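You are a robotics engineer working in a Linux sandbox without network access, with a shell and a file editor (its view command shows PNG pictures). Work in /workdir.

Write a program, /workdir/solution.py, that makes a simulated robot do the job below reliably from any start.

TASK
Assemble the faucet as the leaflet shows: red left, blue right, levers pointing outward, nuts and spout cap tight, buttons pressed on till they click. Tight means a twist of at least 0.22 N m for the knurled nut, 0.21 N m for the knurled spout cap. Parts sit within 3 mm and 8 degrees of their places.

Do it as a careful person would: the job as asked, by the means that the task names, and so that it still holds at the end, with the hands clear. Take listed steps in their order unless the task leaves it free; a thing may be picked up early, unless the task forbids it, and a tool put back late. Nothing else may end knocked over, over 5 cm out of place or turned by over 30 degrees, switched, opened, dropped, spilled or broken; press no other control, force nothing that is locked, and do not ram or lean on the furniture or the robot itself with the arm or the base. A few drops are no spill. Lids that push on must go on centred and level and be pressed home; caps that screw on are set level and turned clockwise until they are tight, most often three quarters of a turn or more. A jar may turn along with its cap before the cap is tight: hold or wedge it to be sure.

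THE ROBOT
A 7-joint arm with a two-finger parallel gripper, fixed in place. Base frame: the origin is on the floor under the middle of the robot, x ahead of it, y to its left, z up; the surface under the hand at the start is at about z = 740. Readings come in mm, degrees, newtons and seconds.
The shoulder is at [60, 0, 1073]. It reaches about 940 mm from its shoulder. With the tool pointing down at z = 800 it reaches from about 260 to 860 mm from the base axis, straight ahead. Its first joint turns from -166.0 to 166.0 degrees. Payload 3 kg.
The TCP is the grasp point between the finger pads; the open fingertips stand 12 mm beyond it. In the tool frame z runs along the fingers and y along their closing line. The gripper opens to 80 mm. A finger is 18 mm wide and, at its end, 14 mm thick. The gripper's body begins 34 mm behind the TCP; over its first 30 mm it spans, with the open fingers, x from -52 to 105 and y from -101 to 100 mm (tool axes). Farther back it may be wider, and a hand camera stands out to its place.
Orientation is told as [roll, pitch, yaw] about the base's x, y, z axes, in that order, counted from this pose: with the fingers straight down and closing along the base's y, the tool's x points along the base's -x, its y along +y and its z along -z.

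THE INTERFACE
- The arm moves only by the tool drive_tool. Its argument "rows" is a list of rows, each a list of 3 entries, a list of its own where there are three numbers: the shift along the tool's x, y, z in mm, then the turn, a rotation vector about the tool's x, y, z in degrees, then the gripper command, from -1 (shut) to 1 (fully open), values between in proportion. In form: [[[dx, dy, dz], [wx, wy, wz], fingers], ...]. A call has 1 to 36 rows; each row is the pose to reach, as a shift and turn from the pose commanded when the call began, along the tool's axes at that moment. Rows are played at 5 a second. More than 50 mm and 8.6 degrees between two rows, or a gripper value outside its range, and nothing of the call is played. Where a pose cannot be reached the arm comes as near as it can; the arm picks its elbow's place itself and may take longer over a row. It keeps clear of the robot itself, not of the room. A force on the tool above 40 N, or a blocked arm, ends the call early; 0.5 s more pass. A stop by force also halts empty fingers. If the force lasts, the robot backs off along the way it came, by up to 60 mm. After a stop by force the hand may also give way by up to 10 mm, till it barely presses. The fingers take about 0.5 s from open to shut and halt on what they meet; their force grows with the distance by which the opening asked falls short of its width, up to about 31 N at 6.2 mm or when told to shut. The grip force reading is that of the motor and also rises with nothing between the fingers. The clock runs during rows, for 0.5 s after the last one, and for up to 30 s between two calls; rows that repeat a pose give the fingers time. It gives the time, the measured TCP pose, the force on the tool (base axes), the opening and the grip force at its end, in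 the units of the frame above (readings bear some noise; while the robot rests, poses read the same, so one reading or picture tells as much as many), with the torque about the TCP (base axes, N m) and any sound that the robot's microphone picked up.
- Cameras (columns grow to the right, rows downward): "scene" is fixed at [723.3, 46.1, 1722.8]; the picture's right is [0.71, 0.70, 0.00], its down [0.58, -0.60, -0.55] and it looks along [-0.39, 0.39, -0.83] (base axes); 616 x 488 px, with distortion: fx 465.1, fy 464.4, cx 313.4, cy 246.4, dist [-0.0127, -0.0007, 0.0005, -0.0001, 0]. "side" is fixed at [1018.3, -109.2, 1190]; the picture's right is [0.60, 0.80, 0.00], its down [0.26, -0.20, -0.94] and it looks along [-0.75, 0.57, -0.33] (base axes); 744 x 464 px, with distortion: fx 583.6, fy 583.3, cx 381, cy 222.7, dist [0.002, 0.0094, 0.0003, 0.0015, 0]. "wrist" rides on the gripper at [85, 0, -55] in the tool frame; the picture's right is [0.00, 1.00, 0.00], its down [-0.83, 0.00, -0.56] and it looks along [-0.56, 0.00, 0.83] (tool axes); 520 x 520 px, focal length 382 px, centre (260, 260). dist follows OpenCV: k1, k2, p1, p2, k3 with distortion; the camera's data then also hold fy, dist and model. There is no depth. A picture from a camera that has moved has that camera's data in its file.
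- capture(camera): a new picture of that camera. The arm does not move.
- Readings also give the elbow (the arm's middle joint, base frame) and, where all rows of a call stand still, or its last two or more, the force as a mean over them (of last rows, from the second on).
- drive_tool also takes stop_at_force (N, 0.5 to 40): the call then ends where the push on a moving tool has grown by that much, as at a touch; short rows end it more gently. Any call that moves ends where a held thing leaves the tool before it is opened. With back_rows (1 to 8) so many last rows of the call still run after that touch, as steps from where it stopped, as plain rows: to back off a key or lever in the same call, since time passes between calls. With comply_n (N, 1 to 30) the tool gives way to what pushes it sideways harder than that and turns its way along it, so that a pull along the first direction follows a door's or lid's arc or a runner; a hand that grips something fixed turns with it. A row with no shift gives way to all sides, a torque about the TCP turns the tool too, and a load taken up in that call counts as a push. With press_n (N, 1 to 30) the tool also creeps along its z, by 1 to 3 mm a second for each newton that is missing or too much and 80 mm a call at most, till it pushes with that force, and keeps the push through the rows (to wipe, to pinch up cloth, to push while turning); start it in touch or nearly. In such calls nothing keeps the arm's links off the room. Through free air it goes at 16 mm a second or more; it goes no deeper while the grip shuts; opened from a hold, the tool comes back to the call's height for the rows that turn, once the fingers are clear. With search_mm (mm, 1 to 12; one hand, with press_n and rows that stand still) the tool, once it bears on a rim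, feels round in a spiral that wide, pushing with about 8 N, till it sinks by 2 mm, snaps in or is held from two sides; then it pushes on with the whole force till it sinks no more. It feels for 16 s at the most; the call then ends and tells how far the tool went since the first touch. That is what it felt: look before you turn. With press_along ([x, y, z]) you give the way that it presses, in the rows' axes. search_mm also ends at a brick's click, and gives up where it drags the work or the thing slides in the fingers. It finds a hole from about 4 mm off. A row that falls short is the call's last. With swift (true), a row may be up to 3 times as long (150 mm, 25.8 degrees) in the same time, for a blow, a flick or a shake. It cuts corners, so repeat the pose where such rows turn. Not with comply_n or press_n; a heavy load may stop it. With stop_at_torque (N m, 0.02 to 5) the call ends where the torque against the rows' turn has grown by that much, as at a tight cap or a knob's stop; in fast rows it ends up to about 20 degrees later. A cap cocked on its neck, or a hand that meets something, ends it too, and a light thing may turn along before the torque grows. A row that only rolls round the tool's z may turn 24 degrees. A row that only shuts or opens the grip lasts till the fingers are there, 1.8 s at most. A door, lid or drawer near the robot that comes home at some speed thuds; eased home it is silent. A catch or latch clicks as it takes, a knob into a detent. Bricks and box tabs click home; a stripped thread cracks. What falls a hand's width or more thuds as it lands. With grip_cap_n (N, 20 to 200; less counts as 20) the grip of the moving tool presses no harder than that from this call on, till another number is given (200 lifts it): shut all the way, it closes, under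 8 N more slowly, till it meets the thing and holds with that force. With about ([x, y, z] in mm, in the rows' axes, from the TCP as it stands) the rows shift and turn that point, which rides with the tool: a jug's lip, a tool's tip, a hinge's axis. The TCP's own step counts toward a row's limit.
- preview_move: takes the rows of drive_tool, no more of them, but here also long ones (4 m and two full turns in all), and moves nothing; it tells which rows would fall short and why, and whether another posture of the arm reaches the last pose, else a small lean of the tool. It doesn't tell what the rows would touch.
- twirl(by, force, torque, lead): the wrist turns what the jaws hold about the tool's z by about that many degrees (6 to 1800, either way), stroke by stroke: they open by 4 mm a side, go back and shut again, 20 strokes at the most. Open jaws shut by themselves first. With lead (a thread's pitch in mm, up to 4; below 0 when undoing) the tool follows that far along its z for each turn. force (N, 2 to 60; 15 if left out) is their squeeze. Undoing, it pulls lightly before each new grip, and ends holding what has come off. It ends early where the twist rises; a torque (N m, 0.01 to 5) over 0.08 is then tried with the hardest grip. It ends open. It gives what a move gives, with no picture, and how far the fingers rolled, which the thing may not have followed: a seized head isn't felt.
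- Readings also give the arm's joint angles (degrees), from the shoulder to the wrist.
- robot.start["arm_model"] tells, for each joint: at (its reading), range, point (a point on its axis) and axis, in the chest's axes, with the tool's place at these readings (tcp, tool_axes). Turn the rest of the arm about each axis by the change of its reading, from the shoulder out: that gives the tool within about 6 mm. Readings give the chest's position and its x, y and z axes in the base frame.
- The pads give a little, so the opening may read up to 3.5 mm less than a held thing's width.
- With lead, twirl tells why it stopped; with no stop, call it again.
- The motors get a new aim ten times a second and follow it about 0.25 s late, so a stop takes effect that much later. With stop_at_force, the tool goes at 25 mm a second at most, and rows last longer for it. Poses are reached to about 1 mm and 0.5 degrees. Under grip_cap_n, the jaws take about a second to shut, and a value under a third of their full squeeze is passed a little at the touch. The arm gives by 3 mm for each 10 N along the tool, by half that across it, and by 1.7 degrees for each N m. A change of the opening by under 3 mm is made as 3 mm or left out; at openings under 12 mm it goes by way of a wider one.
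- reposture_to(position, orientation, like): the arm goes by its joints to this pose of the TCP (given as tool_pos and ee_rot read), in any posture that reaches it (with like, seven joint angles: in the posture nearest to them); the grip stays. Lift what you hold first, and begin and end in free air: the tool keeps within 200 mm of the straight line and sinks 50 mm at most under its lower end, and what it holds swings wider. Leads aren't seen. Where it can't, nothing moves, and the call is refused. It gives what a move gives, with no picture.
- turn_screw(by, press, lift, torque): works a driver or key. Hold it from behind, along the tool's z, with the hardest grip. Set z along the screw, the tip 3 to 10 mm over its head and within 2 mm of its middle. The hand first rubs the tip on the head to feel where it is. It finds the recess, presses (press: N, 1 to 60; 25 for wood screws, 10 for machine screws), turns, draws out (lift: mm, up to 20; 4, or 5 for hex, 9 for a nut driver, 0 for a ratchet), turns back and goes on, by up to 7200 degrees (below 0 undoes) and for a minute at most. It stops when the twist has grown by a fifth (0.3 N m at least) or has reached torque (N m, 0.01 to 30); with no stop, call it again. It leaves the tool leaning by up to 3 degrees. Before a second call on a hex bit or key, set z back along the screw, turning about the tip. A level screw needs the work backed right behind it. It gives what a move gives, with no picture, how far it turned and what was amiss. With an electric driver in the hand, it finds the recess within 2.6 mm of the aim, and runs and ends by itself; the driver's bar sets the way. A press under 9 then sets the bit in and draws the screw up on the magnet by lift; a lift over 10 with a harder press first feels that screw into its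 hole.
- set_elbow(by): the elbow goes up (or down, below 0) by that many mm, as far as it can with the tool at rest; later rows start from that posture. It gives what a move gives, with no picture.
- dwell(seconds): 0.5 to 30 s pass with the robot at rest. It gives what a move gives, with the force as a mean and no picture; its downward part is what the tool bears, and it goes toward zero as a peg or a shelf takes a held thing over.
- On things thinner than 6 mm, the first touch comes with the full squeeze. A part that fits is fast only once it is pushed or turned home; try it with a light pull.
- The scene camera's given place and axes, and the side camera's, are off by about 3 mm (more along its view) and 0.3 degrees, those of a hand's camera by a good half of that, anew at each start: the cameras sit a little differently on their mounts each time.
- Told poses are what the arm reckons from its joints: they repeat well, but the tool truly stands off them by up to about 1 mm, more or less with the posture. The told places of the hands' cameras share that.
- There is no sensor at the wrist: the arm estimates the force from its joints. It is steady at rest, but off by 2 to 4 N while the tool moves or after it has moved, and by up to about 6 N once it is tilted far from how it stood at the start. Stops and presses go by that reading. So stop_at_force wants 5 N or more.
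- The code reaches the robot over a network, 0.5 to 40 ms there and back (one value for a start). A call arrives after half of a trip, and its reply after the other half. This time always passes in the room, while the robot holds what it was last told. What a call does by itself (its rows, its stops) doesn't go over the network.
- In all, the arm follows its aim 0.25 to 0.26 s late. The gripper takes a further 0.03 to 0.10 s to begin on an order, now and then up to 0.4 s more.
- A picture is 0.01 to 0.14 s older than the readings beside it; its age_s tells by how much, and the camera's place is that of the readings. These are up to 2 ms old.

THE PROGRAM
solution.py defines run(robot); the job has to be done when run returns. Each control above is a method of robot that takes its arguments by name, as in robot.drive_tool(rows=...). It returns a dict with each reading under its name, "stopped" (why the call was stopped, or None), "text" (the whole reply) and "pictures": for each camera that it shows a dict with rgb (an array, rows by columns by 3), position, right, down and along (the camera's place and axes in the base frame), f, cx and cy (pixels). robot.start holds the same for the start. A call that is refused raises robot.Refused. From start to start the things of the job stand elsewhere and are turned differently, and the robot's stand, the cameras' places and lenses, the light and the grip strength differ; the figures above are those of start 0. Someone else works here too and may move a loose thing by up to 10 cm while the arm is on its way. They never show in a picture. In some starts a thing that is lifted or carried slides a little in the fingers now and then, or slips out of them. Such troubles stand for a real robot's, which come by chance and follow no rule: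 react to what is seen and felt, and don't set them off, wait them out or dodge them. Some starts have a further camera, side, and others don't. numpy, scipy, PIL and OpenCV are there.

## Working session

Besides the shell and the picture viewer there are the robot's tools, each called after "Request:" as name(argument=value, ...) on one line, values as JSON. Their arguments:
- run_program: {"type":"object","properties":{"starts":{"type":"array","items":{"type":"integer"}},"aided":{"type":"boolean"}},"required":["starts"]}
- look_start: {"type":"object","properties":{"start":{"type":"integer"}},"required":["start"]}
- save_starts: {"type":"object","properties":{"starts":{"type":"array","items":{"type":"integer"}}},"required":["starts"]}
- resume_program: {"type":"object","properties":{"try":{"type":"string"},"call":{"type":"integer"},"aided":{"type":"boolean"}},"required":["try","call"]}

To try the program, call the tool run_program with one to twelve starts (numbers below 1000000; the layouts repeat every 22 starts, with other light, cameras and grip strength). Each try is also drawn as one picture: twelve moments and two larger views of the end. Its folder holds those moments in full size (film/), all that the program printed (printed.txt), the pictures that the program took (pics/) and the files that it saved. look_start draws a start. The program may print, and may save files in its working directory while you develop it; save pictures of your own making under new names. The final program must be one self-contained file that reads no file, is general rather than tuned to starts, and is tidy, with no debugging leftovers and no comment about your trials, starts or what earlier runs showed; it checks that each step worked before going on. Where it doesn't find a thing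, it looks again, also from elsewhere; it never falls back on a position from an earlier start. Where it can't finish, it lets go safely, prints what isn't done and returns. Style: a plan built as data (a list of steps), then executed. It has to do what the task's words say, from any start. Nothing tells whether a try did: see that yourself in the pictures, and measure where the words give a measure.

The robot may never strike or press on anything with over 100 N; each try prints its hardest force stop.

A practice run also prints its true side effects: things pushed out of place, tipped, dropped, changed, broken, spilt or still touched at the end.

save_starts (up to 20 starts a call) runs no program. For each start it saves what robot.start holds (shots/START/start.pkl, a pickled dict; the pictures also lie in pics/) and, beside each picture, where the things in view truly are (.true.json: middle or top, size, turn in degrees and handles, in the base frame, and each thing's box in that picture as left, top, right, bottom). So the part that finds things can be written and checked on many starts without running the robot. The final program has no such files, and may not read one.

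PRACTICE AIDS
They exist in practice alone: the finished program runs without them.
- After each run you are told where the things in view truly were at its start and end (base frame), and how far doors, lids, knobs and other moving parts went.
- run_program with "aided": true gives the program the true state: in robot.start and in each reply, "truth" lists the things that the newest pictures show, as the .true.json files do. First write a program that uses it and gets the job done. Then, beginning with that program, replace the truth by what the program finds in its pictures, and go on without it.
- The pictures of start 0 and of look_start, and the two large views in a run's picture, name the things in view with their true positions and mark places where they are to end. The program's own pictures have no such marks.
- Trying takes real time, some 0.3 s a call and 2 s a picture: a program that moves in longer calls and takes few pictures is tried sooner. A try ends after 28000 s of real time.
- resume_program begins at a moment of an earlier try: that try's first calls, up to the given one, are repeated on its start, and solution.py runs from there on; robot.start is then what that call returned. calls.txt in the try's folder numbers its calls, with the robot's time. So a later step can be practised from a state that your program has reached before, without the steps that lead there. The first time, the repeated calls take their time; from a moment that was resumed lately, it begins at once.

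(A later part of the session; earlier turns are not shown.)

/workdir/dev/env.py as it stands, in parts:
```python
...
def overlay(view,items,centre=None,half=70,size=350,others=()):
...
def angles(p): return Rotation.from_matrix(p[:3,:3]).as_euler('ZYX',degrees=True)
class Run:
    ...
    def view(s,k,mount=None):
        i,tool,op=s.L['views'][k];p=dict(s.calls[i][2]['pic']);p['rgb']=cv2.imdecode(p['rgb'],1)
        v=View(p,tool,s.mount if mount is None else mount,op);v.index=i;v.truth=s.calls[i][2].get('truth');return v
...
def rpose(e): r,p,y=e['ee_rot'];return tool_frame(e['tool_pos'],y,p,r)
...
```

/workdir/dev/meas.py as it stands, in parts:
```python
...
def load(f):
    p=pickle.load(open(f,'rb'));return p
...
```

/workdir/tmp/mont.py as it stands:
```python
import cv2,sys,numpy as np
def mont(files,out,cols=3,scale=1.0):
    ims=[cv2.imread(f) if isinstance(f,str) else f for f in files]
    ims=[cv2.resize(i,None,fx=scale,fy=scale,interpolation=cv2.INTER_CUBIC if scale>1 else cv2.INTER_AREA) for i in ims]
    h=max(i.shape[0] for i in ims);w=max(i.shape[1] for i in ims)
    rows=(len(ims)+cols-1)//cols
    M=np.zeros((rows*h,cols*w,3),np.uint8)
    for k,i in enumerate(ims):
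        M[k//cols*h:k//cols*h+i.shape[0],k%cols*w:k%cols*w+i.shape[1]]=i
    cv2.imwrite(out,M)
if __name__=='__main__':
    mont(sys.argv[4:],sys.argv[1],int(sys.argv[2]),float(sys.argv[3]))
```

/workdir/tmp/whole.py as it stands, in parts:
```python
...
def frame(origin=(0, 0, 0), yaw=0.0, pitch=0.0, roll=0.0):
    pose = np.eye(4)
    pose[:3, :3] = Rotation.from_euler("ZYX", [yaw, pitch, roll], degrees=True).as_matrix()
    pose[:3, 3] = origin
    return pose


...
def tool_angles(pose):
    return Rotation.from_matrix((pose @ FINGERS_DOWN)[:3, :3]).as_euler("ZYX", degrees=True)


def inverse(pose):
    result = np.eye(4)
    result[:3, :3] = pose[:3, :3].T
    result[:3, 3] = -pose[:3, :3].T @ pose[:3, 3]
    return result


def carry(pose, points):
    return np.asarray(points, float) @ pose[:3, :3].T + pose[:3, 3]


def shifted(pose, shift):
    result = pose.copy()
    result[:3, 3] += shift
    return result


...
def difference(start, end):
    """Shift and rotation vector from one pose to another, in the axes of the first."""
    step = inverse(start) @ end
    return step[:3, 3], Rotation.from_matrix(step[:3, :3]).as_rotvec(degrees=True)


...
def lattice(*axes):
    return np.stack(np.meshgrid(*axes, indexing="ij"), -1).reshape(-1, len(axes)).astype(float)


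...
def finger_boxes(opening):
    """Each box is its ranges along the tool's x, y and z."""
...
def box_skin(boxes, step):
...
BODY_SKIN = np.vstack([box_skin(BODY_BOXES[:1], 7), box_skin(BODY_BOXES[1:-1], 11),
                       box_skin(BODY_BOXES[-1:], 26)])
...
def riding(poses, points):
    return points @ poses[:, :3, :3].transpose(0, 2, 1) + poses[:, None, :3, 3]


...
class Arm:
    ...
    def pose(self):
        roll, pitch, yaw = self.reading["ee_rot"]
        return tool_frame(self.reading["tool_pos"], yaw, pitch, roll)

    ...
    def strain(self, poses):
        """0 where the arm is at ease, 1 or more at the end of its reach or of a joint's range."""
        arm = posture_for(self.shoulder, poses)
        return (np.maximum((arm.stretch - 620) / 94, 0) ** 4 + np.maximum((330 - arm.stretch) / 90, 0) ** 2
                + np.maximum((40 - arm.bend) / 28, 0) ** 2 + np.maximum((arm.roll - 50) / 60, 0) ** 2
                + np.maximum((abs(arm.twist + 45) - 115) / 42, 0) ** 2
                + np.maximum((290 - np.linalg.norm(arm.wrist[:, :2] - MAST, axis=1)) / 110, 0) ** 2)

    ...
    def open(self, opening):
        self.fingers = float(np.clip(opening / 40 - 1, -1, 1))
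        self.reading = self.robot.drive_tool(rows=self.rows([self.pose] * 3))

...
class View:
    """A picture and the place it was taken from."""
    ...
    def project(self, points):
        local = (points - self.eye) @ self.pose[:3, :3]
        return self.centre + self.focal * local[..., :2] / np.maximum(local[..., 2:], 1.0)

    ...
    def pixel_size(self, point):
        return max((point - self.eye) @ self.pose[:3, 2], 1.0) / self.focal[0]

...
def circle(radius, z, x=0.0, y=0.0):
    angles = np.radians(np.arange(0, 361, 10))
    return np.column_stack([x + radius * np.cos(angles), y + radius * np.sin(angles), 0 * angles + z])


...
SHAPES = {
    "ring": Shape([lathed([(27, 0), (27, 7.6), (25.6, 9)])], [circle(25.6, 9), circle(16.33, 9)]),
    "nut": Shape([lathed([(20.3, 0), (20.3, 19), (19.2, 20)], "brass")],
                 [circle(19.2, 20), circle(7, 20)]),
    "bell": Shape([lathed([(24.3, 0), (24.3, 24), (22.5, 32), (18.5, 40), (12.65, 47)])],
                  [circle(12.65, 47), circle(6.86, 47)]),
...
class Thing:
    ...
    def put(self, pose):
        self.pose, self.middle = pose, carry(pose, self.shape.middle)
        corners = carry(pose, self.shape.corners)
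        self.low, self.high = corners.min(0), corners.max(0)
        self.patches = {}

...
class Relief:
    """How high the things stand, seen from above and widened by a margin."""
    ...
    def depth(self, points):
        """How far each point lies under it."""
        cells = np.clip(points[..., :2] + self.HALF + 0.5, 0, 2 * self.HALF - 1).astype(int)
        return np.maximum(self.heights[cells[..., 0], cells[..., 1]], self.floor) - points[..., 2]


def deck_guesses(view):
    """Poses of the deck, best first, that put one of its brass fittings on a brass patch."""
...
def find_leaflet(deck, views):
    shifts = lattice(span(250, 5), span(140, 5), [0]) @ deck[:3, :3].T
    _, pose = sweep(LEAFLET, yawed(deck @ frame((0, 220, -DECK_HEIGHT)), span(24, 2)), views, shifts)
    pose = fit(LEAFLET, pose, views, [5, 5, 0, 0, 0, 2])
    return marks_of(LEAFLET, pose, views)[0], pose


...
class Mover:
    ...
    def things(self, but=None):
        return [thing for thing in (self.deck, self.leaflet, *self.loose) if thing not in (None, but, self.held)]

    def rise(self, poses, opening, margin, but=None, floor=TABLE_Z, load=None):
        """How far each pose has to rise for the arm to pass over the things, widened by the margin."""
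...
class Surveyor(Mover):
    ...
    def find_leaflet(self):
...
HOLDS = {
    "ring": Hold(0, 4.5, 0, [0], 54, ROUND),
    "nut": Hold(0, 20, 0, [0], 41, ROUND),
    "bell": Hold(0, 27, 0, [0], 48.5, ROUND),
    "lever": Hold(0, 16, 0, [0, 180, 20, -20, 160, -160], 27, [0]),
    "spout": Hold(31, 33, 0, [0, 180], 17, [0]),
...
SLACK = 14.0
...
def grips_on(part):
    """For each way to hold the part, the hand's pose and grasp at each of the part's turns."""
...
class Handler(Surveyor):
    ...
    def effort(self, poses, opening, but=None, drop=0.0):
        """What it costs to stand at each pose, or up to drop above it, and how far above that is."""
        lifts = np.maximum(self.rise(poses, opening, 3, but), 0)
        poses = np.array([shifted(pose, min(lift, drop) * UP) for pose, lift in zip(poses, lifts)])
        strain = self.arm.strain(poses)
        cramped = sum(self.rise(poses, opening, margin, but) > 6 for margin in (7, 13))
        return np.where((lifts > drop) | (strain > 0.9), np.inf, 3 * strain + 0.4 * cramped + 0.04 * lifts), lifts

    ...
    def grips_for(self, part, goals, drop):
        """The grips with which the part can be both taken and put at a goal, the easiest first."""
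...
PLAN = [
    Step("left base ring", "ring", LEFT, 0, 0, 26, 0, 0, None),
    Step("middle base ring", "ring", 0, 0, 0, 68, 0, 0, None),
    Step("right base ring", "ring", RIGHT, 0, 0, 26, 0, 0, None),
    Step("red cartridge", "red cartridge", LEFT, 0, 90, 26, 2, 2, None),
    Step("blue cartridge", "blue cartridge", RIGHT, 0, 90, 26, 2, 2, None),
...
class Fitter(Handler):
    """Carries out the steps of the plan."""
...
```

View /workdir/tmp/a.png

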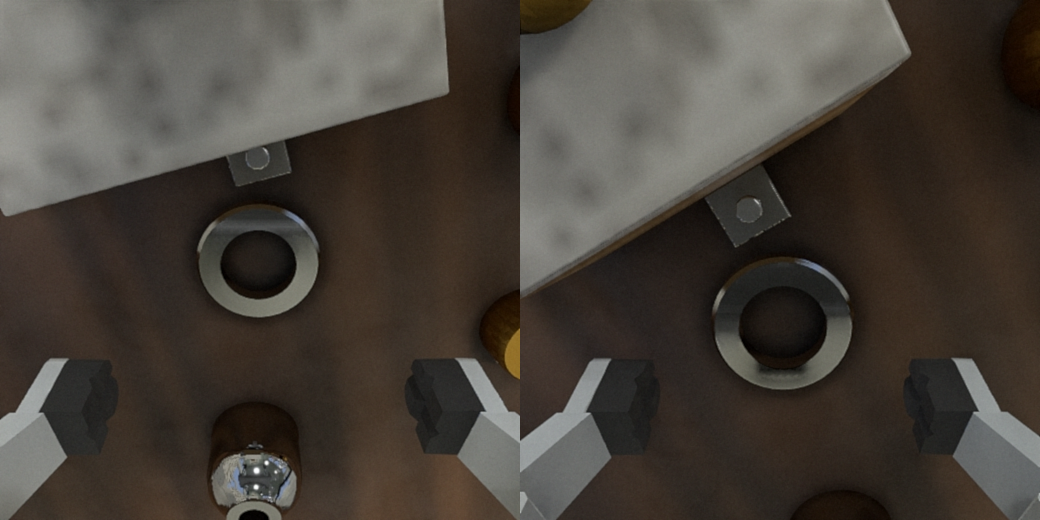

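```bash
cd /workdir; cat > tmp/t.py <<'E'
exec(open('/workdir/dev/env.py').read())
r=Run('013_start1')
ims=[]
for k in (25,29):
    v=r.view(k);c=carry(v.tool,[0,v.opening/2,0]);uv=v.project(c)
    s=5;M=np.array([[s,0,300-s*uv[0]],[0,s,300-s*uv[1]]])
    im=cv2.warpAffine((255*(v.rgb[...,::-1]/255.)**0.55).astype(np.uint8),M,(600,600),flags=cv2.INTER_CUBIC)
    for p in lattice([-9,0,9],[v.opening/2],[-6,0,6,12]):
        u=v.project(carry(v.tool,p))@M[:,:2].T+M[:,2];cv2.circle(im,tuple(u.astype(int).tolist()),2,(0,255,0),-1)
    ims.append(im)
mont(ims,'tmp/a.png',2)
# settle statistics
P=[];prev=r.L['start']
for n,kw,e in r.calls:
    if n=='drive_tool' and len(kw['rows'])==2 and np.linalg.norm(kw['rows'][-1][0])<3:
        s,w=np.array(kw['rows'][-1][0]),np.array(kw['rows'][-1][1]);ds,dw=difference(rpose(prev),rpose(e))
        P.append([np.linalg.norm(s),np.linalg.norm(w),np.linalg.norm(s-ds),np.linalg.norm(w-dw)])
    if 'tool_pos' in e: prev=e
P=np.array(P);print(len(P))
for lo,hi in((0,.3),(.3,.5),(.5,.8),(.8,3)):
  for a,b in((0,.25),(.25,.45),(.45,3)):
    m=(P[:,0]>=lo)&(P[:,0]<hi)&(P[:,1]>=a)&(P[:,1]<b)
    if m.sum(): print(lo,a,m.sum(),P[m].mean(0),P[m,2].max())
import collections
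T=collections.defaultdict(list)
for n,kw,e in r.calls: T[n].append(e['real'])
print({k:(len(v),round(sum(v))) for k,v in T.items()})
E
OMP_NUM_THREADS=1 python3 tmp/t.py | cut -c1-220
```

```text
288
0 0.25 24 [0.23 0.35 0.39 0.36] 1.0182364550783898
0 0.45 7 [0.22 0.53 0.34 0.28] 0.62257189131704
0.3 0 17 [0.41 0.18 0.64 0.24] 1.0752751041118924
0.3 0.25 34 [0.41 0.34 0.59 0.33] 1.072833018108148
0.3 0.45 9 [0.39 0.5  0.44 0.3 ] 1.0994993016075298
0.5 0 38 [0.65 0.18 0.63 0.3 ] 1.2028020961289285
0.5 0.25 73 [0.66 0.34 0.67 0.34] 1.211991732043693
0.5 0.45 9 [0.67 0.53 0.51 0.3 ] 0.744670663374723
0.8 0 27 [0.96 0.17 0.59 0.28] 1.4114485916959492
0.8 0.25 39 [1.12 0.35 0.72 0.37] 1.5104800686574738
0.8 0.45 11 [0.99 0.51 0.58 0.33] 1.1409874428004447
{'preview_move': (63, 17), 'drive_tool': (658, 583), 'dwell': (59, 27), 'capture': (60, 30), 'reposture_to': (1, 2)}
```

View /workdir/tmp/a.png

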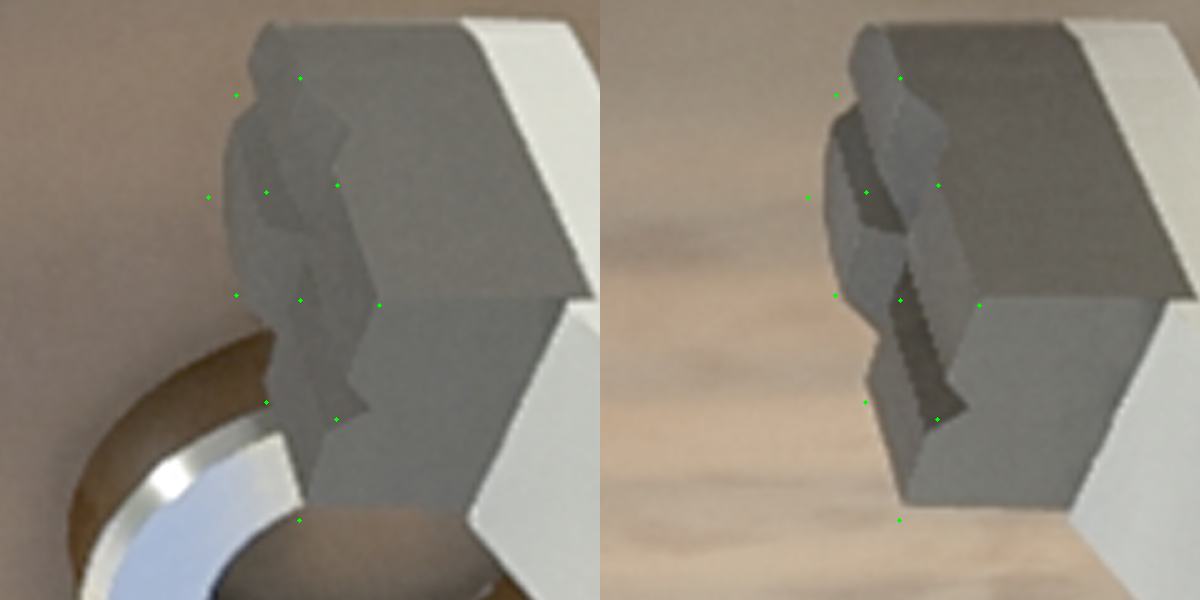

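```bash
cd /workdir; cat >> dev/env.py <<'E'
NAMES={'base ring':'ring','knurled nut':'nut','bell cover':'bell','lever handle':'lever','knurled spout cap':'cap','lift rod':'rod','parts board':'tray'}
def true_pose(o):
    kind=NAMES.get(o['name'],o['name']);c=np.array(o['centre'],float)
    yaw=o['yaw']+(-90 if kind in('spout','red cartridge','blue cartridge') else 0)
    p=frame(yaw=yaw,pitch=o['tilt'] if kind=='spout' else 0)
    if 'cartridge' in kind and o['tilt']>60: p=frame(yaw=o['yaw']-90,pitch=90)@frame(yaw=90)
    return kind,shifted(p,c-carry(p,SHAPES[kind].middle))
class FakeRobot:
    def __init__(s,start): s.start=start
def offline(layout):
    from truth import things as truths
    S=pickle.load(open(f'/workdir/shots/{layout}/start.pkl','rb'));j=Fitter(FakeRobot(S));v=View(S['pictures']['scene'])
    import os
    f=f'/workdir/tmp/deck{layout}.pkl'
    if not os.path.exists(f):
        d=deck_guesses(v)[0][1];pickle.dump((d,find_leaflet(d,[v])[1]),open(f,'wb'))
    d,l=pickle.load(open(f,'rb'));j.deck=Thing('deck',d);j.leaflet=Thing('leaflet',l)
    j.loose=[Thing(*true_pose(o)) for o in truths(layout) if NAMES.get(o['name'],o['name']) in HOLDS]
    return j
E
cat > dev/t_feas.py <<'E'
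exec(open('/workdir/dev/env.py').read())
for L in map(int,sys.argv[1:]):
    j=offline(L);out=[];t=time.time()
    for step in PLAN:
        seat,drop=j.seat(step,step.rest),float(np.clip(step.entry-step.rest-20,0.5,25))
        parts=[p for p in j.loose if p.kind==step.kind and not p.seated]
        if not parts:
            p=Thing(step.kind,j.seat(step,step.home));p.seated=True;j.loose.append(p);continue
        p=min(parts,key=lambda p:np.linalg.norm(p.middle-seat[:3,3]))
        g=j.grips_for(p,[seat],drop)
        if not g or g[0].cost>1.7:
            best=min((j.effort(np.array([x.tool for x in gs]),HOLDS[p.kind].width+SLACK,p)[0].min() for gs in grips_on(p)),default=np.inf)
            out.append(f"{step.name} {g[0].cost if g else np.inf:.1f}/{best:.1f} r{np.linalg.norm((p.pose[:3,3]-j.arm.shoulder)[:2]):.0f}")
        p.put(j.seat(step,step.home));p.seated=True
    print(L,round(time.time()-t),out,flush=True)
E
(OMP_NUM_THREADS=1 python3 dev/t_feas.py $(seq 0 10) > tmp/o1 2>&1 & OMP_NUM_THREADS=1 python3 dev/t_feas.py $(seq 11 21) > tmp/o2 2>&1; wait); cat tmp/o1 tmp/o2
```

```text
0 6 ['red cartridge inf/inf r648', 'left lever inf/inf r778', 'spout 4.2/0.2 r743']
1 6 ['right lever inf/inf r832']
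2 6 []
3 6 ['left base ring 1.9/1.2 r542', 'left bell cover 1.7/0.9 r819', 'spout 1.9/0.2 r725']
4 6 ['left base ring 2.0/1.8 r489', 'right lever inf/inf r736', 'red button 3.1/3.1 r497', 'spout 2.9/2.1 r793']
5 6 ['red cartridge 3.7/3.0 r643', 'left bell cover inf/inf r877', 'spout inf/0.0 r618']
6 5 []
7 6 ['left lever inf/inf r608']
8 6 ['left lever inf/inf r739']
9 5 ['left bell cover inf/inf r483']
10 5 ['left base ring 2.4/1.7 r388', 'right bell cover inf/inf r388']
11 5 ['spout inf/0.5 r634']
/workdir/tmp/whole.py:1172: UserWarning: Gimbal lock detected. Setting third angle to zero since it is not possible to uniquely determine all angles.
  for grips in grips_on(part):
/workdir/dev/t_feas.py:12: UserWarning: Gimbal lock detected. Setting third angle to zero since it is not possible to uniquely determine all angles.
  best=min((j.effort(np.array([x.tool for x in gs]),HOLDS[p.kind].width+SLACK,p)[0].min() for gs in grips_on(p)),default=np.inf)
12 6 ['middle base ring 4.0/2.3 r851', 'blue cartridge inf/inf r478', 'left lever inf/inf r565', 'spout inf/1.8 r710']
13 6 ['left base ring 2.1/1.8 r489', 'spout 2.3/0.4 r757']
14 6 ['left bell cover inf/inf r511', 'left lever inf/inf r663', 'red button 1.7/1.5 r476']
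15 6 ['left nut 2.3/1.5 r456', 'left bell cover 1.9/1.0 r635', 'spout 2.0/0.0 r517']
16 7 ['left base ring 3.7/3.1 r560', 'right bell cover 2.3/1.4 r835', 'left lever inf/inf r729', 'right lever 2.0/1.4 r783', 'spout 2.0/0.0 r729']
17 6 ['blue cartridge 3.0/0.6 r821', 'left lever inf/inf r471', 'spout inf/inf r772']
18 6 ['left nut 2.6/1.8 r478', 'spout 2.2/0.0 r589']
19 7 ['right base ring 2.3/1.7 r840', 'right bell cover 2.0/0.8 r507', 'left lever inf/inf r704', 'spout inf/inf r737']
20 6 ['left base ring inf/inf r527', 'left bell cover 2.1/1.3 r700', 'red button 1.9/1.7 r488', 'spout inf/3.3 r729']
21 5 ['spout inf/inf r785']
```

```bash
cd /workdir; cat > dev/t_feas2.py <<'E'
exec(open('/workdir/dev/env.py').read())
import warnings;warnings.simplefilter('ignore')
ims=[]
for L in map(int,sys.argv[1:]):
    j=offline(L)
    for step in PLAN:
        seat,drop=j.seat(step,step.rest),float(np.clip(step.entry-step.rest-20,0.5,25))
        parts=[p for p in j.loose if p.kind==step.kind and not p.seated]
        if not parts:
            p=Thing(step.kind,j.seat(step,step.home));p.seated=True;j.loose.append(p);continue
        p=min(parts,key=lambda p:np.linalg.norm(p.middle-seat[:3,3]))
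        T=np.array([x.tool for gs in grips_on(p) for x in gs]);op=HOLDS[p.kind].width+SLACK
        if not len(T): print(L,step.name,'none')
        elif j.effort(T,op,p)[0].min()>3:
            st=j.arm.strain(T);li=j.rise(T,op,3,p);k=np.argmin(np.maximum(li,0)+30*np.maximum(st-0.8,0))
            q=inverse(j.deck.pose)@p.pose;a=tool_angles(inverse(j.deck.pose)@T[k])
            print(L,step.name,q[:2,3].round(),angles(q)[0].round(),'best',a[:2].round(),'strain',st[k].round(2),'lift',li[k].round(1),'| min strain',st.min().round(2),'min lift',li.min().round(1))
            g=lattice(np.arange(200,-200,-1.5),np.arange(-200,200,1.5));P=carry(j.deck.pose,np.column_stack([g[:,1]+q[0,3],g[:,0]+q[1,3],0*g[:,0]]));P[:,2]=740
            h=Relief(j.things(),0).depth(P).reshape(267,267);im=cv2.applyColorMap(np.clip(np.sqrt(h)*16,0,255).astype(np.uint8),cv2.COLORMAP_VIRIDIS)
            S=np.vstack([riding(T[k][None],box_skin(finger_boxes(op),5))[0],riding(T[k][None],BODY_SKIN)[0]]);d=Relief(j.things(p),3).depth(S)
            for s,dd in zip(carry(inverse(j.deck.pose),S)-q[:3,3],d):
                u,v=int(133+s[0]/1.5),int(133-s[1]/1.5)
                if 0<=u<267 and 0<=v<267 and (dd>-2 or (im[v,u]!=(0,0,255)).any()): im[v,u]=(0,0,255) if dd>-2 else (200,200,200)
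            cv2.putText(im,f'{L} {step.name}',(2,12),0,0.4,(255,255,255));ims.append(im)
        p.put(j.seat(step,step.home));p.seated=True
if ims: mont(ims,'tmp/a.png',6)
E
OMP_NUM_THREADS=1 python3 dev/t_feas2.py $(seq 0 21)
```

```text
0 red cartridge [32. 74.] -7.0 best [83. 30.] strain 0.11 lift 12.2 | min strain 0.0 min lift 5.0
0 left lever [-278.  236.] 156.0 best [156.   0.] strain 0.49 lift 2.3 | min strain 0.07 min lift -4.0
1 right lever [-315.  179.] -166.0 best [14. 10.] strain 3.57 lift -2.6 | min strain 0.65 min lift -4.0
4 right lever [-151.  134.] -11.0 best [149.   0.] strain 0.02 lift 10.0 | min strain 0.0 min lift 1.8
4 red button [  68. -102.] 91.0 best [91.  0.] strain 0.76 lift -1.5 | min strain 0.0 min lift -1.5
5 red cartridge [-62.  86.] 120.0 best [-60. -10.] strain 0.75 lift -13.0 | min strain 0.0 min lift -13.0
5 left bell cover [-331.  242.] 53.0 best [-97.  40.] strain 1.28 lift -11.5 | min strain 1.28 min lift -14.5
7 left lever [ 17. 136.] -141.0 best [59.  0.] strain 0.18 lift 16.0 | min strain 0.0 min lift 16.0
8 left lever [-48. 146.] -4.0 best [ 16. -20.] strain 0.67 lift 32.8 | min strain 0.01 min lift 32.8
9 left bell cover [-72. -99.] 130.0 best [80.  0.] strain 0.76 lift 4.5 | min strain 0.0 min lift -13.1
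10 right bell cover [-16. -99.] -66.0 best [104. -10.] strain 1.0 lift -13.1 | min strain 0.0 min lift -13.1
12 blue cartridge [ 271. -218.] 172.0 best [-98. -24.] strain 0.5 lift 65.3 | min strain 0.0 min lift 65.3
12 left lever [-100.  -98.] -167.0 best [-147.   55.] strain 0.22 lift 4.8 | min strain 0.0 min lift 4.8
14 left bell cover [-40. -73.] -148.0 best [-98.  20.] strain 1.02 lift -1.2 | min strain 0.0 min lift -12.1
14 left lever [-0. 82.] 105.0 best [-95. -20.] strain 0.17 lift 4.7 | min strain 0.0 min lift -1.5
16 left base ring [-54. -86.] 58.0 best [-102.   20.] strain 0.76 lift -1.0 | min strain 0.0 min lift -1.0
16 left lever [17. 79.] 43.0 best [63. 10.] strain 0.2 lift 67.9 | min strain 0.0 min lift 67.3
17 left lever [-65. -55.] -9.0 best [-9. 10.] strain 0.61 lift 69.4 | min strain 0.0 min lift 68.7
17 spout [382.  39.] -88.0 best [92.  8.] strain 0.26 lift 19.9 | min strain 0.01 min lift -25.2
19 left lever [-121.  115.] 170.0 best [150.  20.] strain 0.08 lift 20.8 | min strain 0.0 min lift 16.9
19 spout [410. -19.] -93.0 best [87. 28.] strain 1.0 lift -25.2 | min strain 0.0 min lift -25.2
20 left base ring [-26. -63.] 2.0 best [ 92. -20.] strain 1.0 lift 5.4 | min strain 0.0 min lift -1.0
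20 spout [377.  26.] -91.0 best [89. 28.] strain 0.83 lift -25.2 | min strain 0.0 min lift -25.2
21 spout [394.  55.] -100.0 best [80.  8.] strain 0.5 lift 19.9 | min strain 0.04 min lift -25.2
```

View /workdir/tmp/a.png

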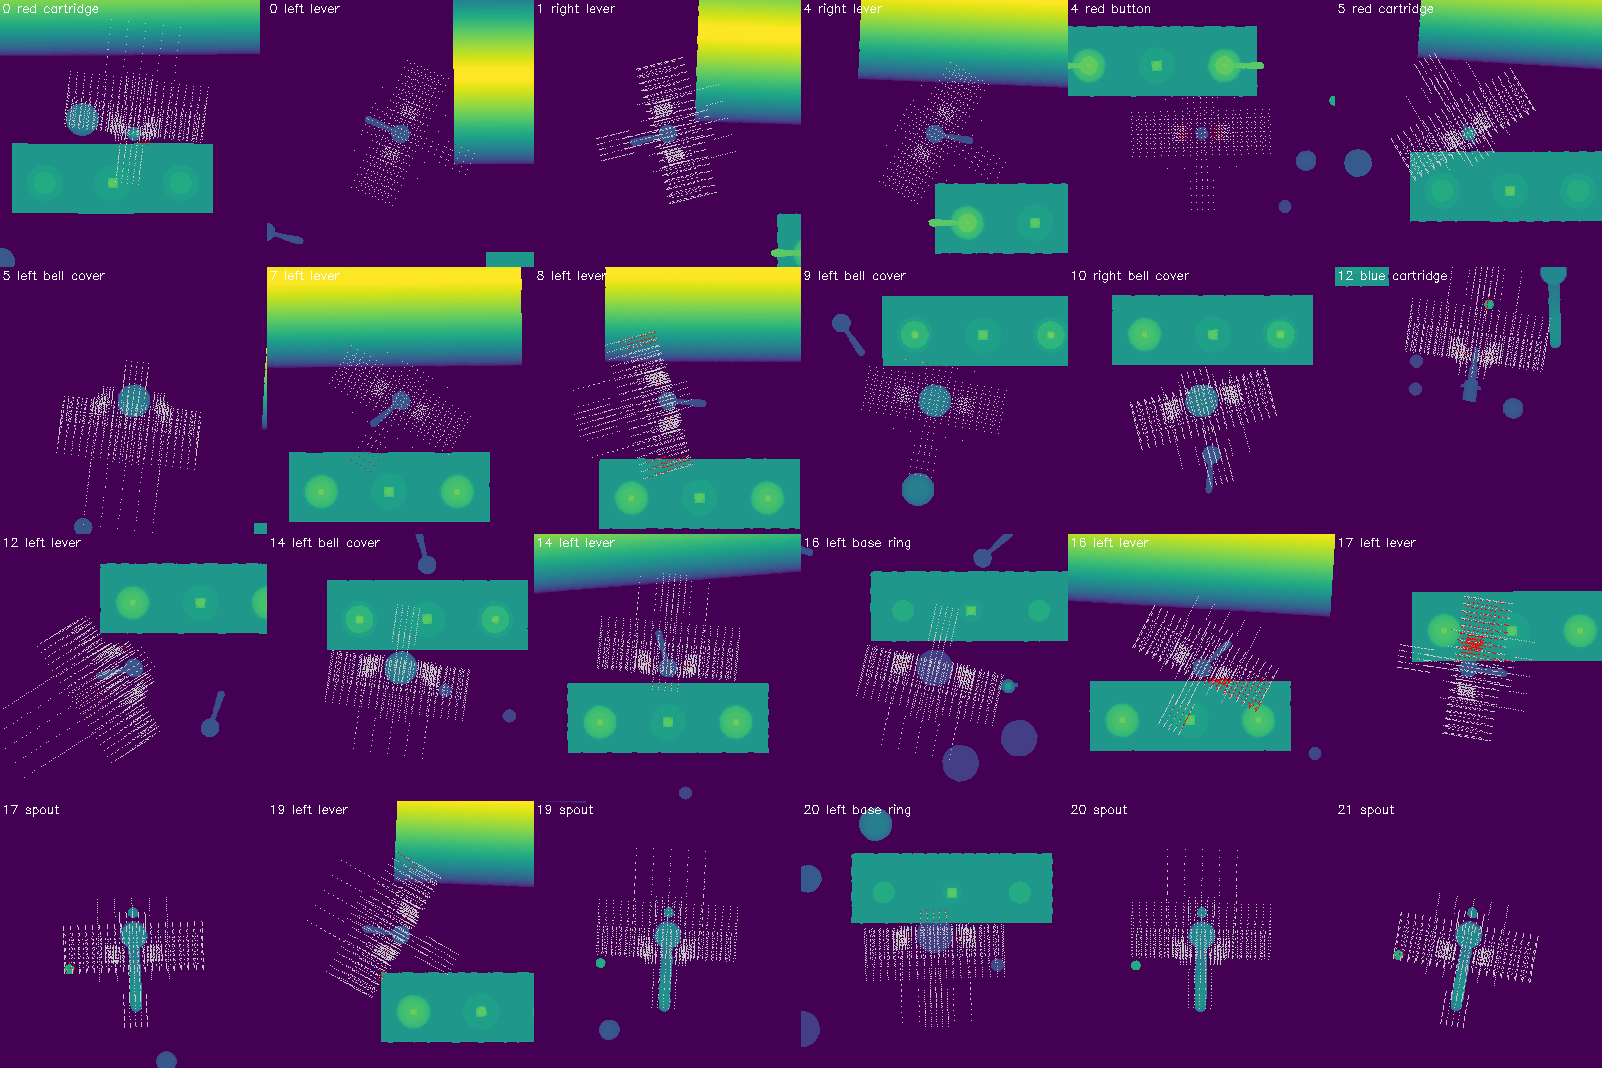

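```bash
cd /workdir; cat > tmp/t.py <<'E'
exec(open('/workdir/dev/env.py').read())
ims=[]
for L in range(22):
    S=pickle.load(open(f'shots/{L}/start.pkl','rb'))
    if 'side' not in S['pictures'] or L not in (0,17,20,14,16,9,10,12,4): continue
    j=offline(L);v=View(S['pictures']['side']);c=carry(j.deck.pose,[0,0,-30]);e=carry(inverse(j.deck.pose),v.eye);print(L,e)
    half=190/v.pixel_size(c);im=overlay(v,[],c,half,520)[110:410];cv2.putText(im,str(L),(5,15),0,0.5,(0,255,255));ims.append(im)
mont(ims[:9],'tmp/a.png',3)
E
OMP_NUM_THREADS=1 python3 tmp/t.py
```

```text
0 [ 770.95 -641.7   378.  ]
4 [ 903.08 -387.27  357.3 ]
9 [1432.95 -858.63  830.9 ]
10 [1071.16 -847.12  573.6 ]
12 [  844.62 -1045.02   437.5 ]
14 [ 817.15 -213.53  502.1 ]
16 [-729.69 -740.38  471.2 ]
17 [ 952.7  -273.96  410.4 ]
20 [ 616.12 -749.82  412.  ]
```

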